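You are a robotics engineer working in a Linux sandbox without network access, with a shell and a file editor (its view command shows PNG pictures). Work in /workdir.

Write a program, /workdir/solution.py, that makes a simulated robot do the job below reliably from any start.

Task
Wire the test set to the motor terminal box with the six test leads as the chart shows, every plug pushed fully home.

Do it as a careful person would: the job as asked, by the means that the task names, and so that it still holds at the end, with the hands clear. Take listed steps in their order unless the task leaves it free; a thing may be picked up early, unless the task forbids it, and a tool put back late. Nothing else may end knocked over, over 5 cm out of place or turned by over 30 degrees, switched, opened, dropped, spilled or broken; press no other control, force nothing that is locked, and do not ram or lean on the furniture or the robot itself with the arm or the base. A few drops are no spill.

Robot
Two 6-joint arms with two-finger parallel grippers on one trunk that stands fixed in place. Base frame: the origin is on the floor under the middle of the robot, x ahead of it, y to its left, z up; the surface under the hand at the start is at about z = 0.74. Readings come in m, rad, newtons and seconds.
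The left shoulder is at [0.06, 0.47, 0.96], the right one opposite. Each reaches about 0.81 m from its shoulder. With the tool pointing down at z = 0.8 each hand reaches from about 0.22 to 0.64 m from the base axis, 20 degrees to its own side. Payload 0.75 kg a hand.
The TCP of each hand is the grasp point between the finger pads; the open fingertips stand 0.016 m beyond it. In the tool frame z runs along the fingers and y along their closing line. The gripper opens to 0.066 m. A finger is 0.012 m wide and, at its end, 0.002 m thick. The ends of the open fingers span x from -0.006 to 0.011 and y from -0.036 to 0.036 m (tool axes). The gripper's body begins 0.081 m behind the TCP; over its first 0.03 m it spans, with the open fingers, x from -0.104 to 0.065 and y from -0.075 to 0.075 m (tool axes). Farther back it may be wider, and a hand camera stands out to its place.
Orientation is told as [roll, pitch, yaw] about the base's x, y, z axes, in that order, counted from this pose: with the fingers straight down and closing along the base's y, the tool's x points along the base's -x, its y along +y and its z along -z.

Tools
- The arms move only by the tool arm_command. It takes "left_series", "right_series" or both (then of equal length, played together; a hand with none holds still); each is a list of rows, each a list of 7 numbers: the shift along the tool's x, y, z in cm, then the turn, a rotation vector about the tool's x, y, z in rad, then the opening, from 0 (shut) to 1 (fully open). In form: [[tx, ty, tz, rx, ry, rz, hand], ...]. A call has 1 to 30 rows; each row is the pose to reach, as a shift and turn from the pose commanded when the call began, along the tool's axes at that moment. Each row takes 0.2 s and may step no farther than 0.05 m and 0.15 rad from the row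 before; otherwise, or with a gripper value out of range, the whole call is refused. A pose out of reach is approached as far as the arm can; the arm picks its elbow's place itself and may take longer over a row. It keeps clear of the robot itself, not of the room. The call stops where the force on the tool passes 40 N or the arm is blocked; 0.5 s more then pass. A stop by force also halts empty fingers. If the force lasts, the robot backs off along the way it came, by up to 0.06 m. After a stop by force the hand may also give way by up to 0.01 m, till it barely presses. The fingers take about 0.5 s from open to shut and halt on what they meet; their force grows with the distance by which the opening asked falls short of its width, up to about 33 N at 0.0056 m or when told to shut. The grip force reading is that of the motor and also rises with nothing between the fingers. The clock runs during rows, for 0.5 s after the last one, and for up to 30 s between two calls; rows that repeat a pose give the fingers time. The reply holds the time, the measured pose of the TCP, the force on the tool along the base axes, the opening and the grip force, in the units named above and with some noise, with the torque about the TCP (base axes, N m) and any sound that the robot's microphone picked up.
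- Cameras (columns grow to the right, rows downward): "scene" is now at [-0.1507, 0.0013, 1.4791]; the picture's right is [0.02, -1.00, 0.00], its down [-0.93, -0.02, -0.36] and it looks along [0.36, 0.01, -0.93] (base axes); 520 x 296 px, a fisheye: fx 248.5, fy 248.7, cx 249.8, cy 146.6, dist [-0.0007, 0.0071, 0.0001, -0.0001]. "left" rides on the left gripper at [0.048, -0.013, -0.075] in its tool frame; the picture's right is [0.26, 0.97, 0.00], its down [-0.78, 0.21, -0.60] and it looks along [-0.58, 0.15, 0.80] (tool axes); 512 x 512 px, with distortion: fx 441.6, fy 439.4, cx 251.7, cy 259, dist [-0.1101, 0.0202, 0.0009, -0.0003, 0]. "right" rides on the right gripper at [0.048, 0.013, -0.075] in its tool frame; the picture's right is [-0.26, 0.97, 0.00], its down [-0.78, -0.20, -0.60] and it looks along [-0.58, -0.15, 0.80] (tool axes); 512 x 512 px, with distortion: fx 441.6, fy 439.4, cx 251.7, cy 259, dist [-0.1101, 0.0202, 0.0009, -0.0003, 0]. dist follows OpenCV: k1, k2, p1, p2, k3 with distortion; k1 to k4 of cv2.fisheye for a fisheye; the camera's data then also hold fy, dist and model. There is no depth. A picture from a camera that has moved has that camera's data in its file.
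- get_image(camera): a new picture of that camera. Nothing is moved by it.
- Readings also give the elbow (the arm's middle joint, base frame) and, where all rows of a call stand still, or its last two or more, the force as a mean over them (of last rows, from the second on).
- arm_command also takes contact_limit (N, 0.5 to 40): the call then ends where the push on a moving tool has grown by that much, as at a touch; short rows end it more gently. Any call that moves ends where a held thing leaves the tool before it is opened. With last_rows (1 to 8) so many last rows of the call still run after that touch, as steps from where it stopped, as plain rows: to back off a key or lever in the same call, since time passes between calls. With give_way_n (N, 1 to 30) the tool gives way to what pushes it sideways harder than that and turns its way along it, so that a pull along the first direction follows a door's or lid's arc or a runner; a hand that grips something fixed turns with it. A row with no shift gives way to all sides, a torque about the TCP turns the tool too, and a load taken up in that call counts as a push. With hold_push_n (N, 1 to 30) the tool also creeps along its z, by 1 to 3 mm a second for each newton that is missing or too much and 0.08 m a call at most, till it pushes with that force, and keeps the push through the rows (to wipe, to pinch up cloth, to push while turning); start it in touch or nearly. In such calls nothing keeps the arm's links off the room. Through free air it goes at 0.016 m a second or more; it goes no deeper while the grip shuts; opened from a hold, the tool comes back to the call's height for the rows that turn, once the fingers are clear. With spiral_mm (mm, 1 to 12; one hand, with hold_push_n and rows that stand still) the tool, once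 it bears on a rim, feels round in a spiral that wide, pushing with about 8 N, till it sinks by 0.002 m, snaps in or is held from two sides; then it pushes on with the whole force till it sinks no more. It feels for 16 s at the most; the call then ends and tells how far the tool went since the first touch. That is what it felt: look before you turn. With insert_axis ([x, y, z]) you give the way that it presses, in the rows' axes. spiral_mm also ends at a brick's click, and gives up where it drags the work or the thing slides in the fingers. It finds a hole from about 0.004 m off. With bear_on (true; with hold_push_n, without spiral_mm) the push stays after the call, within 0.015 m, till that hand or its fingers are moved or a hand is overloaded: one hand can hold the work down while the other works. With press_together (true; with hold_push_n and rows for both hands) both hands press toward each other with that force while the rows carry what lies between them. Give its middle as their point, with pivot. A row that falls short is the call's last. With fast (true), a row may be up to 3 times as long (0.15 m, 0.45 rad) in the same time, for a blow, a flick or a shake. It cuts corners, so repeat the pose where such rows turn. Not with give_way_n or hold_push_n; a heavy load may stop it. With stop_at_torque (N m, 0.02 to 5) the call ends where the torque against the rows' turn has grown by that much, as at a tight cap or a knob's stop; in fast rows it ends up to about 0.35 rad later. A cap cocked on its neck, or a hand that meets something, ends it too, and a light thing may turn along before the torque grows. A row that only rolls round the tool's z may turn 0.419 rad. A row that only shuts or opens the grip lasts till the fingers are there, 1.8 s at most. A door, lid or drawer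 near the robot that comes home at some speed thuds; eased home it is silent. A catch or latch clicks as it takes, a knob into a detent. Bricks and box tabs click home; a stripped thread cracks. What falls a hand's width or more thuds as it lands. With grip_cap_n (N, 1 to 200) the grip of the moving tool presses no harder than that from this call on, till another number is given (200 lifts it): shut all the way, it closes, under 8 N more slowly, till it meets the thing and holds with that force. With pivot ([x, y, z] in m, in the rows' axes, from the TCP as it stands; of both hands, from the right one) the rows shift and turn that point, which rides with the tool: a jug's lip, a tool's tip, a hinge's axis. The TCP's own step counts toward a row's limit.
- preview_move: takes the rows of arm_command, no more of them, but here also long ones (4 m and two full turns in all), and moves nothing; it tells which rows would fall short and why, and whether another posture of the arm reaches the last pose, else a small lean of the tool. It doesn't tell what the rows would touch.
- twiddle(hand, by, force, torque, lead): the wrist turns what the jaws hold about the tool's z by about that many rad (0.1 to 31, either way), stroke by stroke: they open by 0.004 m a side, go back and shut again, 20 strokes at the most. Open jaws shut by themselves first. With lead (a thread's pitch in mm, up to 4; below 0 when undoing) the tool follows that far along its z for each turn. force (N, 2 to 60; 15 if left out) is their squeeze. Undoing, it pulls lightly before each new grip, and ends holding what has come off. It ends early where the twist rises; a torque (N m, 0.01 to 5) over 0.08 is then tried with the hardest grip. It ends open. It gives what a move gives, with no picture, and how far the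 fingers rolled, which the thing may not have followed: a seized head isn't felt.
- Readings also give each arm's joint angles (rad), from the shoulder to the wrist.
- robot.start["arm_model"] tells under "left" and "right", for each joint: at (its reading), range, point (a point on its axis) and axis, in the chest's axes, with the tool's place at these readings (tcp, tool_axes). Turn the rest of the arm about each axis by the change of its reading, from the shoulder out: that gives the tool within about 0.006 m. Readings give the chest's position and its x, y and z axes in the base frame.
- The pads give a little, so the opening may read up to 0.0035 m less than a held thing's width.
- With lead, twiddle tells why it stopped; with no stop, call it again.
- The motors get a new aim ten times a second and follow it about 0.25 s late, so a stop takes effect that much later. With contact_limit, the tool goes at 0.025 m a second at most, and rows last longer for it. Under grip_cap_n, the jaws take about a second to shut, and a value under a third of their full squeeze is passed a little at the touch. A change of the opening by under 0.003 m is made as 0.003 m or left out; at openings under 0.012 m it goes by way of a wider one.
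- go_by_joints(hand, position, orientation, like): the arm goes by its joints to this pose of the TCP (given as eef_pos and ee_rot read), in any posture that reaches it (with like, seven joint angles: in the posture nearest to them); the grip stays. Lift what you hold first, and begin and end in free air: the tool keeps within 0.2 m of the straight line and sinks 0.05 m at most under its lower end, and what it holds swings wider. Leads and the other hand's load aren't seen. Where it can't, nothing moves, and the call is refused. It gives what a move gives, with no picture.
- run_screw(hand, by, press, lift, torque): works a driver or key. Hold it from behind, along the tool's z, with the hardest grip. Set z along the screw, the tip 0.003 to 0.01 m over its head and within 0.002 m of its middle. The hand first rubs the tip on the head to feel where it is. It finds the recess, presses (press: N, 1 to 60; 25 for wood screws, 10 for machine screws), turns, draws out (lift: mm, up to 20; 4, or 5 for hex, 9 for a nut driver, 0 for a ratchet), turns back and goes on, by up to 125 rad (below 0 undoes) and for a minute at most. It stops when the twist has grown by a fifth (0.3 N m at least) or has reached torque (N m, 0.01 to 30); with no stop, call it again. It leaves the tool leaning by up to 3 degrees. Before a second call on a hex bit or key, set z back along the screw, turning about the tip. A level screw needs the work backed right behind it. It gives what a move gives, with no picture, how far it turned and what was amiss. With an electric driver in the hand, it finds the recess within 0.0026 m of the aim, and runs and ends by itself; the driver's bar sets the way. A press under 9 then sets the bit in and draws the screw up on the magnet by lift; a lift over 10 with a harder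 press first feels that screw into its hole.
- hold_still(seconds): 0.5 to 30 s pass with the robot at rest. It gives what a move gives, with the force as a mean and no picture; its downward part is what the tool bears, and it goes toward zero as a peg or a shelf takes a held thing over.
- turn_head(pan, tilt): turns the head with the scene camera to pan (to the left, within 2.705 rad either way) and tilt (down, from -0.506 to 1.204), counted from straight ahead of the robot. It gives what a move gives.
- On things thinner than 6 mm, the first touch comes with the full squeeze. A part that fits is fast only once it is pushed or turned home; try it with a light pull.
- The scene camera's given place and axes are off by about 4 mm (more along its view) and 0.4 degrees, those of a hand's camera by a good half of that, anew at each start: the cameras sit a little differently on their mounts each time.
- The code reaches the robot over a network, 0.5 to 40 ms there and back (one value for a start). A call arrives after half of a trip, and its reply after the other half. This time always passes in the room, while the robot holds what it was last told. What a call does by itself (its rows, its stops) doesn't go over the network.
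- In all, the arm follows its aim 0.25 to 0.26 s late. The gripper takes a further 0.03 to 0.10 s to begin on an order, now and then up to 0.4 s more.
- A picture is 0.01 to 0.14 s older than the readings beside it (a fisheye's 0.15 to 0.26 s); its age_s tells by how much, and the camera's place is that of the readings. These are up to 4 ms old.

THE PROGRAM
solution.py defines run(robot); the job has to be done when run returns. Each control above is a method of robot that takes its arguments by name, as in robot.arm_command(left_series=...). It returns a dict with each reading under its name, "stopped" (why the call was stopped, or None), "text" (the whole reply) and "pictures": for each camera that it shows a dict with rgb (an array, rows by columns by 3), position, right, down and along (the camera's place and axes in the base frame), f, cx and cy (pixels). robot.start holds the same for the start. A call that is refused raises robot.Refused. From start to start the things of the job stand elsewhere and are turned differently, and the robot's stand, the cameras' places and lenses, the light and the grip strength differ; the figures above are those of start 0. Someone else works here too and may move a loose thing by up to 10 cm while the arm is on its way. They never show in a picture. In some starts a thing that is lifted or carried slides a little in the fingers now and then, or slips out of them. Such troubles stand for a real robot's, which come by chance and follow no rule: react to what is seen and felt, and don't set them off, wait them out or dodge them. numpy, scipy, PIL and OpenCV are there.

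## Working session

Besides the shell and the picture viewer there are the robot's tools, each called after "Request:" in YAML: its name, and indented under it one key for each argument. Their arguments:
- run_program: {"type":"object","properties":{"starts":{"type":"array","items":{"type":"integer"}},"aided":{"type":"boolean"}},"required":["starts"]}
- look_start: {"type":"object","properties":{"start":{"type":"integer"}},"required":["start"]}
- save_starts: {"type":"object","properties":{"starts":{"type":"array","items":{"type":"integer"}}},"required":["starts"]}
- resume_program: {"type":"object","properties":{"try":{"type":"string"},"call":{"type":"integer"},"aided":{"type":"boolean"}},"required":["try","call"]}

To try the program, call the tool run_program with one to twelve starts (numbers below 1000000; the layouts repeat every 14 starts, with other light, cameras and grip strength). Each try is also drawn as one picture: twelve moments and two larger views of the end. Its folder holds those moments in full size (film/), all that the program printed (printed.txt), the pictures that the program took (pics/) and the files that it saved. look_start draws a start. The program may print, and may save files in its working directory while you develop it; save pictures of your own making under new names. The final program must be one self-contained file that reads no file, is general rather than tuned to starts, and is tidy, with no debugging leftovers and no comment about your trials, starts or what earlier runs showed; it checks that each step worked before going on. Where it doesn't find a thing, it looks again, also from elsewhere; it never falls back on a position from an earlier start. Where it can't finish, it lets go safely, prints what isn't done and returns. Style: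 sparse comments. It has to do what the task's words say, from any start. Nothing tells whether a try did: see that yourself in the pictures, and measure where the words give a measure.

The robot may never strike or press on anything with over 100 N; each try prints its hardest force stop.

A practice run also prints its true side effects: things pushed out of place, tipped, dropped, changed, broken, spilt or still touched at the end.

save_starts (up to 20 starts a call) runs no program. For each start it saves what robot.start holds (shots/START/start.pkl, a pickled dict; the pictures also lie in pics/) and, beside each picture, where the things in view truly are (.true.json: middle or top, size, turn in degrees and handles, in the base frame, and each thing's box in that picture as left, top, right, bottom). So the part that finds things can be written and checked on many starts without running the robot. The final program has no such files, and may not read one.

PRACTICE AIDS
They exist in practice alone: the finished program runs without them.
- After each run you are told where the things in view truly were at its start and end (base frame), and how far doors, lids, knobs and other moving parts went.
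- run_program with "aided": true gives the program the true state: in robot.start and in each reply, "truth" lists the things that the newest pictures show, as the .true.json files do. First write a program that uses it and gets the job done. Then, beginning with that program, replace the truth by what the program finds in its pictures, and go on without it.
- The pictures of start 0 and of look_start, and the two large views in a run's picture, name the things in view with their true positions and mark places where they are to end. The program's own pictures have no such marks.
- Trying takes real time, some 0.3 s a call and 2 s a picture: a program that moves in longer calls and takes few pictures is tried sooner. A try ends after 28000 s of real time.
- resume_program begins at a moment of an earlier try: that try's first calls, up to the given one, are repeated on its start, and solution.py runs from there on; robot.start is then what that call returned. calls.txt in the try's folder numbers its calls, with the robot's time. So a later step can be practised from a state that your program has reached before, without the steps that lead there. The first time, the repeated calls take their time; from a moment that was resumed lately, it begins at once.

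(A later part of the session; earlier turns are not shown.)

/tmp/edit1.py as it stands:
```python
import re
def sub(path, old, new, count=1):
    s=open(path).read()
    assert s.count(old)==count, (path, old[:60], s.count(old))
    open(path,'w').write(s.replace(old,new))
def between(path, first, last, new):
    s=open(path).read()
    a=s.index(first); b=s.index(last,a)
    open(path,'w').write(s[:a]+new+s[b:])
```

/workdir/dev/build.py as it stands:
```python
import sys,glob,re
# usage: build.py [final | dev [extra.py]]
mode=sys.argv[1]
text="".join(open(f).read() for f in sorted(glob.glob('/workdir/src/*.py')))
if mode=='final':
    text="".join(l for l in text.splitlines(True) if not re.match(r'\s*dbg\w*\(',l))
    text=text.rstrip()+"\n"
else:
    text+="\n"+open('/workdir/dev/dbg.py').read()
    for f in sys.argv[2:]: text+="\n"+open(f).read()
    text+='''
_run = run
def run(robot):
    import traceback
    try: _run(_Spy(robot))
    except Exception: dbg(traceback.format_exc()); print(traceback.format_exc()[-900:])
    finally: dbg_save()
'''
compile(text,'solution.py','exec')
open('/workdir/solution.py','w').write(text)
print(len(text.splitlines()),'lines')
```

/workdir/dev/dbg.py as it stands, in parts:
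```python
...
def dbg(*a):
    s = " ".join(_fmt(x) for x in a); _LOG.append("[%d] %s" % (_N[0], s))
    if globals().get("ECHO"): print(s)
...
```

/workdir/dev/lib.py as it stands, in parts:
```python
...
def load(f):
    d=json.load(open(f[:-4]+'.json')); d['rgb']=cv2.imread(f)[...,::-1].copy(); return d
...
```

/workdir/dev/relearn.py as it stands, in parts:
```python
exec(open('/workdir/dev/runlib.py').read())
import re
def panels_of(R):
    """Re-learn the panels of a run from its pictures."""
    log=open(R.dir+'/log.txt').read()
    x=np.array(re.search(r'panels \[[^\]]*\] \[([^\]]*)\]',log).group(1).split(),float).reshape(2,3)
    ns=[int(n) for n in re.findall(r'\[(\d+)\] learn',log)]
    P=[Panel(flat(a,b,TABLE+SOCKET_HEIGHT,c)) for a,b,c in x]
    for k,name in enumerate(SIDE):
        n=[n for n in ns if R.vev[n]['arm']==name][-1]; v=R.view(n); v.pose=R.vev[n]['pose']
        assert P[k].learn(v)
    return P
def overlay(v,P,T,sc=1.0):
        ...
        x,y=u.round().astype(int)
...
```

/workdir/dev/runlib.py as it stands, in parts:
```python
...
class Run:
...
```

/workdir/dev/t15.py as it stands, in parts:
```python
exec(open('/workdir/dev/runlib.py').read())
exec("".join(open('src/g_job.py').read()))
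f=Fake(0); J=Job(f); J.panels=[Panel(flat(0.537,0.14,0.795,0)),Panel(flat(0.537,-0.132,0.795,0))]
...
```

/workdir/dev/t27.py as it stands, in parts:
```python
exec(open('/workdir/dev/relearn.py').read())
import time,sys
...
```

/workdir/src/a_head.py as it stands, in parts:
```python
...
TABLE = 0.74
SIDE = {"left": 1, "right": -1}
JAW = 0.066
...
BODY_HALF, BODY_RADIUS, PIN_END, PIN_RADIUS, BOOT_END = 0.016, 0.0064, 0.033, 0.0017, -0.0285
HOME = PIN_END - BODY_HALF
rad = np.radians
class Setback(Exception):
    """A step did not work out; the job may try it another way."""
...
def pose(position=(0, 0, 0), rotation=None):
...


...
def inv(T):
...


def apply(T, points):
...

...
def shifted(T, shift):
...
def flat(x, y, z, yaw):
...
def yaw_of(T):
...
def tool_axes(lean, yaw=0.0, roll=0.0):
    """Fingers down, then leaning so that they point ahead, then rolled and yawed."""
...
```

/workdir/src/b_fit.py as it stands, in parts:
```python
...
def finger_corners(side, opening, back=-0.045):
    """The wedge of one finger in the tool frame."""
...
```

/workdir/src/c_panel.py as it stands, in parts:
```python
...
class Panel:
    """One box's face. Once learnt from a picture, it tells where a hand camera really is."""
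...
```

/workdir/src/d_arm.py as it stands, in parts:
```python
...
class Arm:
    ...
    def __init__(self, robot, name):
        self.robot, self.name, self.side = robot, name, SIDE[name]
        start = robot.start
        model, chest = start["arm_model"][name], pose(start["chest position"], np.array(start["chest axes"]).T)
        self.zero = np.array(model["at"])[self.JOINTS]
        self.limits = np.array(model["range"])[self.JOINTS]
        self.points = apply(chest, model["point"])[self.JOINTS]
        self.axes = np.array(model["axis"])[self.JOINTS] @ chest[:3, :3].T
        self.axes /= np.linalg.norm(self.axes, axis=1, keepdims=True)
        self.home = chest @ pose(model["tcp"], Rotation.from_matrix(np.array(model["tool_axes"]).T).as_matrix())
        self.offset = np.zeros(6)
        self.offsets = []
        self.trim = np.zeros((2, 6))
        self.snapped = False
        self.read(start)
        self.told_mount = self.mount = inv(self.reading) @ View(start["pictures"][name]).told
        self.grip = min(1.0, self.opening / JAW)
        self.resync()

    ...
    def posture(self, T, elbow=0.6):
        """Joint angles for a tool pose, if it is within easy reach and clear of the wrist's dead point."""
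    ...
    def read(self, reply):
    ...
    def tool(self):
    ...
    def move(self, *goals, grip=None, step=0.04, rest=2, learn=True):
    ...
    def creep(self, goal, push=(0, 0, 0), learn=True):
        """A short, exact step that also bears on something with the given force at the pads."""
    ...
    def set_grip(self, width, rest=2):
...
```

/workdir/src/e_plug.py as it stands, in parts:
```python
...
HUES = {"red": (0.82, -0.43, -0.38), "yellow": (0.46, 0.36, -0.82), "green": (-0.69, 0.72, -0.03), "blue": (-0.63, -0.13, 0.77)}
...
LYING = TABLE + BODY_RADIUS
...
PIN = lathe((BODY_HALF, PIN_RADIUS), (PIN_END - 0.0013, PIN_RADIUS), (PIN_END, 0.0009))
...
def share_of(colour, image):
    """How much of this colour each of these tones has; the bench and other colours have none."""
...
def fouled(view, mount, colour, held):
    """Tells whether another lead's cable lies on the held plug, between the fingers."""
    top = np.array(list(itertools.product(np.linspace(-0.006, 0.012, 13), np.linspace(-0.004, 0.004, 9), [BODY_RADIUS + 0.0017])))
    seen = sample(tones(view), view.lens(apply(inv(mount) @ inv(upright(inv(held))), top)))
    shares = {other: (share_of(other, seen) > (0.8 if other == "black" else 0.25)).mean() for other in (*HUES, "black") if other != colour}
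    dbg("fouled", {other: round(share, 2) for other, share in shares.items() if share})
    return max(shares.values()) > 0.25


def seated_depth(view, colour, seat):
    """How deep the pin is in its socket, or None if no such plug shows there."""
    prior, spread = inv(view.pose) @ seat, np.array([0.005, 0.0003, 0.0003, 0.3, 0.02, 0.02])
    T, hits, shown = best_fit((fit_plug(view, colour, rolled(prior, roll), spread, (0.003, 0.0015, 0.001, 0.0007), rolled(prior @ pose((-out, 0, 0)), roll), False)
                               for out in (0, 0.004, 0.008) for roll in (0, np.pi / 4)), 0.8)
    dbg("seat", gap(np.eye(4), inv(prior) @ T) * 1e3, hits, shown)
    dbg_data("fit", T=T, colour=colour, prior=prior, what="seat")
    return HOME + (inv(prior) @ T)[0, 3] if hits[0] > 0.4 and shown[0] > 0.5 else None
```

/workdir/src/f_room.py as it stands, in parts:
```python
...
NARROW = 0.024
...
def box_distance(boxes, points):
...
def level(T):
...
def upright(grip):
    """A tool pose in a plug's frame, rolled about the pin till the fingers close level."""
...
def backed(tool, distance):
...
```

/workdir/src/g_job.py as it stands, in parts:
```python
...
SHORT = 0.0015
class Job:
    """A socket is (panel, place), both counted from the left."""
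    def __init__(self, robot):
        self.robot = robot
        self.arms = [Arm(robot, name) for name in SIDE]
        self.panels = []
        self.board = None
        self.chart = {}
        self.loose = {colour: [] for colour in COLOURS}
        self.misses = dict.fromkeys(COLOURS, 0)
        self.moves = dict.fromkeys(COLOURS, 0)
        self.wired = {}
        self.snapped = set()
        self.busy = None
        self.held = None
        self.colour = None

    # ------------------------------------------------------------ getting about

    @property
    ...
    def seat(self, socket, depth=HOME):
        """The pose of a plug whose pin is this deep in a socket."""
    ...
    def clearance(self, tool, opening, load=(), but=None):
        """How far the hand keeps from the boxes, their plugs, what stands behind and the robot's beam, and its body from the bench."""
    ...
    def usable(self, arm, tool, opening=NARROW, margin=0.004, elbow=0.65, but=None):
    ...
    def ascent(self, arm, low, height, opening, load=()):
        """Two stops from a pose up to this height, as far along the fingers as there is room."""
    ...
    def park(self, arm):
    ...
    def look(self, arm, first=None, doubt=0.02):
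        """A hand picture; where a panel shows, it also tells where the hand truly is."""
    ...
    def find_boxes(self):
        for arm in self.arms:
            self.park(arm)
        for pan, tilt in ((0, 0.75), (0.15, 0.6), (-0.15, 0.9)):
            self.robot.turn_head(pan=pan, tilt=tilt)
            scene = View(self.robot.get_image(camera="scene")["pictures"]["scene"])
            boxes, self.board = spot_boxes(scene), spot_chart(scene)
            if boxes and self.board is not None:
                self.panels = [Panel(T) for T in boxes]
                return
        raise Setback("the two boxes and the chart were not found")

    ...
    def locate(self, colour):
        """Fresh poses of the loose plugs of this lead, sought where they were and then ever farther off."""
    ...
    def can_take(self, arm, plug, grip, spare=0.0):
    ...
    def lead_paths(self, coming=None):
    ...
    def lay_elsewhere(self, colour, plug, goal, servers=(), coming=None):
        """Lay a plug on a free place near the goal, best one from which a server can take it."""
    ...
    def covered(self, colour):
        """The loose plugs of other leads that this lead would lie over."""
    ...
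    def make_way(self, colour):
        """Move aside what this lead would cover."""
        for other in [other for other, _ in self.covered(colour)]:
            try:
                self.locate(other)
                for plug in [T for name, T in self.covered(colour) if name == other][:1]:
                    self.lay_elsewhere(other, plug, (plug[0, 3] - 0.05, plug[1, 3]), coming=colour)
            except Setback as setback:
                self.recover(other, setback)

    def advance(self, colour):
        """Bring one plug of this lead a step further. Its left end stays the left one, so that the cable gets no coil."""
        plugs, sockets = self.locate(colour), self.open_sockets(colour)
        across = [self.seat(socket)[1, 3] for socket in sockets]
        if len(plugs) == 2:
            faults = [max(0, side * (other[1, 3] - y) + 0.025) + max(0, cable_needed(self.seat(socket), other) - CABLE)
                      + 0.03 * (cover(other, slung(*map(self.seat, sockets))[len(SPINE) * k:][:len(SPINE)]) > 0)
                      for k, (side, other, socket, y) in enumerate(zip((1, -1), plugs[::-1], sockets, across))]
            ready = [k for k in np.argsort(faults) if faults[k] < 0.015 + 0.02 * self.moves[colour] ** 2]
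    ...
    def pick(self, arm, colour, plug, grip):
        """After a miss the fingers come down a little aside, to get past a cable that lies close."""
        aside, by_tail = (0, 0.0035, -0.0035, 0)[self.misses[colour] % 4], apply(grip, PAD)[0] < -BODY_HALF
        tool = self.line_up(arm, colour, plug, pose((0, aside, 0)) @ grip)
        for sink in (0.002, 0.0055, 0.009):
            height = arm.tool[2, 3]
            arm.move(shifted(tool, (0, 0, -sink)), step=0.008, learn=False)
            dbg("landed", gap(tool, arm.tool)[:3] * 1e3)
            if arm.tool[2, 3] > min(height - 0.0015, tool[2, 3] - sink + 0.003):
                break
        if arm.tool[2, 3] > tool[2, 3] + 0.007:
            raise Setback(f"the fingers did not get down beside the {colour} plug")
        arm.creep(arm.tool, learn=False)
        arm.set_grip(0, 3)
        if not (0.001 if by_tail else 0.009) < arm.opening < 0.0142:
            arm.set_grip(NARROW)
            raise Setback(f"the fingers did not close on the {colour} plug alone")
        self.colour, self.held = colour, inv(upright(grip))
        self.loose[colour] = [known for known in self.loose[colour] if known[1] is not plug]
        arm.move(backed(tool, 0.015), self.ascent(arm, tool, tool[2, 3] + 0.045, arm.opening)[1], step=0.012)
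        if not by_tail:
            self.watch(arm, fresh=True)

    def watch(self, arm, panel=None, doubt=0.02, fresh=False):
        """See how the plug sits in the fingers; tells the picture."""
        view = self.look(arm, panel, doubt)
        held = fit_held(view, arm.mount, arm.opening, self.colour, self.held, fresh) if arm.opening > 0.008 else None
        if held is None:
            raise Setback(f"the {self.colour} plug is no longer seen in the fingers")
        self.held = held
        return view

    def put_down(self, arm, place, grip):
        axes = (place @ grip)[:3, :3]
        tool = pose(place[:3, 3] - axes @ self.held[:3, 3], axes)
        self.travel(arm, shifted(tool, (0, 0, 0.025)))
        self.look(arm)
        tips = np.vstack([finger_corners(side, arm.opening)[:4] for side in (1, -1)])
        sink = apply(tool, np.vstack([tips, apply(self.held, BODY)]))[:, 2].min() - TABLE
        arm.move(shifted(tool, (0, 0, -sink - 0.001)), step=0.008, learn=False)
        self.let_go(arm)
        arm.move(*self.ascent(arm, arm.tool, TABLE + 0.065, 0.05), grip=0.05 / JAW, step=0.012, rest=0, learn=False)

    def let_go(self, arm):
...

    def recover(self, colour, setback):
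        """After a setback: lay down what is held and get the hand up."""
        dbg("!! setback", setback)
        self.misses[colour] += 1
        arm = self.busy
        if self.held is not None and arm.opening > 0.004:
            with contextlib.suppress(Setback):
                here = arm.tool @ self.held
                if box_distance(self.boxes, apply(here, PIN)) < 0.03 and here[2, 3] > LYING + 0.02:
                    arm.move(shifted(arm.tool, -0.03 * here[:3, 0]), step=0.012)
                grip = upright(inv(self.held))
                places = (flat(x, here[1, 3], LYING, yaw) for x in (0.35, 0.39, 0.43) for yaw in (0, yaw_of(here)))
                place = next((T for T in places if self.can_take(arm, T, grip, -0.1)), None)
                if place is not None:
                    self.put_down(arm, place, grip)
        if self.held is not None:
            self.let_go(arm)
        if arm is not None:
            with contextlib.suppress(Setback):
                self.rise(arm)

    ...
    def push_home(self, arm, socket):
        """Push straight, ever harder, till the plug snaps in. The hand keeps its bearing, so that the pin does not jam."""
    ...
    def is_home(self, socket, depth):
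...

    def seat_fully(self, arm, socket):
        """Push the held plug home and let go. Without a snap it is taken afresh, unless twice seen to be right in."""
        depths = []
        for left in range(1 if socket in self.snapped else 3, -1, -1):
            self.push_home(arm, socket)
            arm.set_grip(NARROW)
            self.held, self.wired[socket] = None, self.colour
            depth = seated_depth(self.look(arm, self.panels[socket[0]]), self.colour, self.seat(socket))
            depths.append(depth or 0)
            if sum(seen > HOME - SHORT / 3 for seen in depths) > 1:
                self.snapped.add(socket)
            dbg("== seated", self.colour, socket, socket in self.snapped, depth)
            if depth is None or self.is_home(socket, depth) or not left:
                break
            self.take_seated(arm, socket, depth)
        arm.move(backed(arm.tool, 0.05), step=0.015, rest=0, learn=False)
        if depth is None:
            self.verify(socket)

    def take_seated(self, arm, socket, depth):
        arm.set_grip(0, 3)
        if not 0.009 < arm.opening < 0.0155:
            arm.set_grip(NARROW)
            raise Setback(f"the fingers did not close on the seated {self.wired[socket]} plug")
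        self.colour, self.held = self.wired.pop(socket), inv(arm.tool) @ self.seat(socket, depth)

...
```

```bash
cd /workdir && cat > /tmp/e.py <<'EOF'
exec(open('/tmp/edit1.py').read())
between('src/e_plug.py','    shares = {other: (share_of(other, seen)','''

def seated_depth''','''    strange = [share_of(other, seen) > (0.8 if other == "black" else 0.25) for other in (*HUES, "black") if other != colour]
    dbg("fouled", np.any(strange, 0).mean())
    return np.any(strange, 0).mean() > 0.16
''')
sub('src/g_job.py','''        self.colour = None

''','''        self.colour = None
        self.origin = None

''')
between('src/g_job.py','''        for other in [other for other, _ in self.covered(colour)]:''','''    def advance''','''        for other in [other for other, _ in self.covered(colour)]:
            for _ in range(3):
                try:
                    self.locate(other)
                    for plug in [T for name, T in self.covered(colour) if name == other][:1]:
                        self.lay_elsewhere(other, plug, (plug[0, 3] - 0.05, plug[1, 3]), coming=colour)
                    break
                except Setback as setback:
                    self.recover(other, setback)
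                    if isinstance(setback, Impasse):
                        break

''')
between('src/g_job.py','''        self.colour, self.held = colour, inv(upright(grip))''','''    def watch''','''        self.colour, self.held, self.origin = colour, inv(upright(grip)), level(tool @ inv(grip))
        self.loose[colour] = [known for known in self.loose[colour] if known[1] is not plug]
        self.draw_out(arm, tool, 0 if by_tail else 0.025)
        if not by_tail and fouled(self.watch(arm, fresh=True), arm.mount, colour, self.held):
            raise Setback(f"another cable came up with the {colour} plug")

    def draw_out(self, arm, tool, distance):
        """Lift the plug just taken, first drawing its pin from under any cable."""
        low = backed(tool, 0.008)
        drawn = shifted(low, -distance * self.origin[:3, 0])
        if not self.usable(arm, drawn, arm.opening, min(0.01, self.clearance(low, arm.opening) - 0.002), 0.55):
            drawn = low
        arm.move(low, drawn, backed(drawn, 0.007), self.ascent(arm, drawn, tool[2, 3] + 0.045, arm.opening)[1], step=0.012)

''')
sub('src/g_job.py','''        arm.move(*self.ascent(arm, arm.tool, TABLE + 0.065, 0.05), grip=0.05 / JAW, step=0.012, rest=0, learn=False)
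''','''        arm.move(backed(arm.tool, 0.012), step=0.012, rest=0, learn=False)
        arm.move(*self.ascent(arm, arm.tool, TABLE + 0.065, 0.05), grip=0.05 / JAW, step=0.012, rest=0, learn=False)
''')
between('src/g_job.py','''    def recover(self''','''        if self.held is not None:
            self.let_go(arm)''','''    def refuges(self, here):
        """Places for a plug after a setback; first one inside the lead that it lay by, whose cable may have caught it."""
        places = [flat(x, here[1, 3], LYING, yaw) for x in (0.35, 0.39, 0.43) for yaw in (0, yaw_of(here))]
        for path in self.lead_paths() if self.origin is not None else ():
            if np.linalg.norm(path[:, :2] - self.origin[:2, 3], axis=1).min() < 0.05:
                inward = np.array([0.46, path[:, 1].mean()]) - self.origin[:2, 3]
                spots = [self.origin[:2, 3] + inward * min(1, far / np.linalg.norm(inward)) for far in (0.05, 0.03, 0.015)]
                return [flat(*spot, LYING, yaw) for spot in spots for yaw in (yaw_of(self.origin), 0)] + places
        return places

    def recover(self, colour, setback):
        """After a setback: lay down what is held and get the hand up."""
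        dbg("!! setback", setback)
        self.misses[colour] += 1
        arm = self.busy
        if self.held is not None and arm.opening > 0.002:
            with contextlib.suppress(Setback):
                here = arm.tool @ self.held
                if box_distance(self.boxes, apply(here, PIN)) < 0.03 and here[2, 3] > LYING + 0.02:
                    arm.move(shifted(arm.tool, -0.03 * here[:3, 0]), step=0.012)
                grip = upright(inv(self.held))
                place = next((T for T in self.refuges(here) if self.can_take(arm, T, grip, -0.1)), None)
                if place is not None:
                    self.put_down(arm, place, grip)
''')
between('src/g_job.py','''    def seat_fully''','''        arm.move(backed(arm.tool, 0.05), step=0.015''','''    def comb(self, arm, socket, way):
        """Stroke the panel on both sides of a plug, upward (1) or downward (-1), to free a cable that it pinches."""
        start = arm.tool
        mouth = start @ inv(upright(inv(self.seat(socket, PIN_END)) @ start))
        for lean in (35, 30, 25):
            axes = mouth[:3, :3] @ tool_axes(rad(lean))
            tip = axes @ (finger_corners(1, 0)[2] * (1, 0, 1))
            stroke = [pose(apply(mouth, (x, 0, way * z)) - tip, axes)
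                      for x, z in ((-0.014, -0.02), (-0.003, -0.02), (0, -0.016), (0, -0.004), (0, 0.008), (0, 0.02), (0, 0.02), (-0.014, 0.02))]
            if all(arm.posture(T, 0.4) is not None for T in stroke):
                arm.move(*stroke[:2], grip=0.02 / JAW, step=0.008, learn=False)
                for k, T in enumerate(stroke[2:-1]):
                    self.look(arm, self.panels[socket[0]], 0.004)
                    arm.creep(T, mouth[:3, :3] @ (2, 0, way * k), learn=False)
                    dbg("comb", apply(inv(mouth), arm.tool[:3, 3] + tip) * 1e3, arm.force)
                arm.move(stroke[-1], start, step=0.008, learn=False)
                self.look(arm, self.panels[socket[0]], 0.004)
                arm.creep(start, learn=False)
                return

    def seat_fully(self, arm, socket):
        """Push the held plug home and let go. Without a snap it is taken afresh, unless twice seen to be right in."""
        depths = []
        for way in (0, -1, 1, None)[3 * (socket in self.snapped):]:
            self.push_home(arm, socket)
            arm.set_grip(NARROW)
            self.held, self.wired[socket] = None, self.colour
            depth = seated_depth(self.look(arm, self.panels[socket[0]]), self.colour, self.seat(socket))
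            depths.append(depth or 0)
            if sum(seen > HOME - SHORT / 3 for seen in depths) > 1:
                self.snapped.add(socket)
            dbg("== seated", self.colour, socket, socket in self.snapped, depth)
            if depth is None or self.is_home(socket, depth) or way is None:
                break
            if way and depth < HOME - SHORT:
                self.comb(arm, socket, way)
            self.take_seated(arm, socket, depth)
''')
sub('src/g_job.py','''        self.colour, self.held = self.wired.pop(socket), inv(arm.tool) @ self.seat(socket, depth)''','''        self.colour, self.held, self.origin = self.wired.pop(socket), inv(arm.tool) @ self.seat(socket, depth), None''')
EOF
python /tmp/e.py; python - <<'EOF'
exec(open('/workdir/dev/lib.py').read())
print(finger_corners(1,0)[:4]); A=tool_axes(rad(35)); print(finger_corners(1,0)[:4]@A.T)
EOF
```

```text
[[ 0.0069  0.      0.0165]
 [ 0.0069  0.0012  0.0165]
 [-0.0036  0.      0.0165]
 [-0.0036  0.0012  0.0165]]
[[ 0.0038  0.     -0.0175]
 [ 0.0038  0.0012 -0.0175]
 [ 0.0124  0.     -0.0115]
 [ 0.0124  0.0012 -0.0115]]
```

```bash
cd /workdir && cat > /tmp/e.py <<'EOF'
exec(open('/tmp/edit1.py').read())
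sub('src/g_job.py','for way in (0, -1, 1, None)[3 * (socket in self.snapped):]:','for way in (0, None) if socket in self.snapped else (0, -1, 1, None):')
EOF
python /tmp/e.py; cat > dev/mkresume.py <<'EOF'
# usage: mkresume.py RUN CALL body.py  -> /tmp/extra.py
exec(open('/workdir/dev/relearn.py').read())
import sys,base64,zlib
name,n=sys.argv[1],int(sys.argv[2]); R=Run(name); log=open(R.dir+'/log.txt').read()
st=pickle.load(open(f"shots/{name.split('start')[1]}/start.pkl",'rb'))
st={k:v for k,v in st.items() if k!='truth'}
st['pictures']={k:{**{a:(np.asarray(b).tolist() if a!='model' else b) for a,b in p.items() if a in('position','right','down','along','f','fy','cx','cy','dist','model')},'rgb':[[[0,0,0]]]} for k,p in st['pictures'].items()}
L=lambda a:np.asarray(a).tolist()
S=dict(start=json.loads(json.dumps(st,default=L)),panels=[dict(pose=L(p.pose),print=L(p.print.round(1)),marks=L(p.marks),darker=L(p.darker)) for p in panels_of(R)],arms={})
for a in SIDE:
    mv=[e for e in R.ev if e['kind']=='move' and e['arm']==a and e['n']<=n][-1]; vs=[e for e in R.ev if e['kind']=='view' and e['arm']==a and e['n']<=n]
    S['arms'][a]=dict(aim=L(mv['aim']),mount=L(vs[-1]['mount']),offset=L(vs[-1]['offset']),offsets=[(L(e['q']),L(e['offset'])) for e in vs[8::6]])
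S['chart']=eval(re.findall(r'== chart (\{.*\})',log)[-1].replace('np.int64',''))
S['wired']=[];S['snapped']=[]
for k,c,s,sn in re.findall(r'\[(\d+)\] == seated (\w+) (\(.*?\)) (\w+)',log):
    if int(k)<=n: S['wired'].append((eval(s),c)); S['snapped']+=[eval(s)]*(sn=='True')
blob=base64.b64encode(zlib.compress(repr(S).encode())).decode()
open('/tmp/extra.py','w').write(f'''
import base64, zlib, types
def restore(robot):
    S = eval(zlib.decompress(base64.b64decode("{blob}")).decode())
    robot.start = S["start"]; job = Job(robot); now = robot.hold_still(seconds=0.5)
    for arm in job.arms:
        a = S["arms"][arm.name]; arm.read(now); arm.grip = min(1.0, arm.opening / JAW) if arm.opening > 0.016 else 0
        arm.aim, arm.mount, arm.offset = (np.array(a[k]) for k in ("aim", "mount", "offset")); arm.offsets = [tuple(map(np.array, o)) for o in a["offsets"]]
    for p in S["panels"]:
        P = Panel(np.array(p["pose"])); P.print = np.array(p["print"], np.float32); P.marks = np.array(p["marks"]); P.darker = np.array(p["darker"]); job.panels.append(P)
    job.chart, job.wired, job.snapped = S["chart"], dict(S["wired"]), set(S["snapped"])
    job.find_boxes = job.learn_panels = job.read_chart = lambda: None
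    return job
'''+open(sys.argv[3]).read())
print(len(blob),S['wired'])
EOF
cat > /tmp/body.py <<'EOF'
def run(robot):
    job = restore(robot); arm = job.busy = job.arms[0]; socket = (0, 3)
    depth = seated_depth(job.look(arm, job.panels[0]), "green", job.seat(socket)); dbg("== depth", depth)
    job.comb(arm, socket, -1)
    depth = seated_depth(job.look(arm, job.panels[0]), "green", job.seat(socket)); dbg("== depth", depth)
    job.take_seated(arm, socket, depth); job.seat_fully(arm, socket)
    job.park(arm)
EOF
python dev/mkresume.py 015_start32 478 /tmp/body.py && python dev/build.py dev /tmp/extra.py; sed -n 476,480p runs/015_start32/calls.txt
```

```text
998276 [((0, 5), 'black'), ((1, 4), 'black'), ((0, 1), 'yellow'), ((1, 0), 'yellow'), ((1, 1), 'red'), ((0, 0), 'red'), ((1, 2), 'green'), ((0, 3), 'green')]
1916 lines
476 634.0 s arm_command
477 636.4 s arm_command
478 636.4 s get_image
479 637.8 s arm_command
480 639.1 s arm_command
```

```bash
cd /workdir; ls; ls runs | tail -20; wc -l src/*; cat /tmp/extra.py | head -80
```

```text
dev
pics
runs
shots
solution.py
src
start0
014_start28
014_start29
014_start31
014_start33
014_start6
014_start7
014_start8
014_start9
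015_start30
015_start32
015_start34
015_start35
015_start36
015_start37
015_start38
015_start39
015_start40
015_start41
015_start42
015_start43
  171 src/a_head.py
  104 src/b_fit.py
  168 src/c_panel.py
  102 src/c_read.py
  224 src/d_arm.py
  277 src/e_plug.py
  102 src/f_room.py
  701 src/g_job.py
 1849 total

import base64, zlib, types
def restore(robot):
    robot.start = S["start"]; job = Job(robot); now = robot.hold_still(seconds=0.5)
    for arm in job.arms:
        a = S["arms"][arm.name]; arm.read(now); arm.grip = min(1.0, arm.opening / JAW) if arm.opening > 0.016 else 0
        arm.aim, arm.mount, arm.offset = (np.array(a[k]) for k in ("aim", "mount", "offset")); arm.offsets = [tuple(map(np.array, o)) for o in a["offsets"]]
    for p in S["panels"]:
        P = Panel(np.array(p["pose"])); P.print = np.array(p["print"], np.float32); P.marks = np.array(p["marks"]); P.darker = np.array(p["darker"]); job.panels.append(P)
    job.chart, job.wired, job.snapped = S["chart"], dict(S["wired"]), set(S["snapped"])
    job.find_boxes = job.learn_panels = job.read_chart = lambda: None
    return job
def run(robot):
    job = restore(robot); arm = job.busy = job.arms[0]; socket = (0, 3)
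    depth = seated_depth(job.look(arm, job.panels[0]), "green", job.seat(socket)); dbg("== depth", depth)
    job.comb(arm, socket, -1)
    depth = seated_depth(job.look(arm, job.panels[0]), "green", job.seat(socket)); dbg("== depth", depth)
    job.take_seated(arm, socket, depth); job.seat_fully(arm, socket)
    job.park(arm)
```

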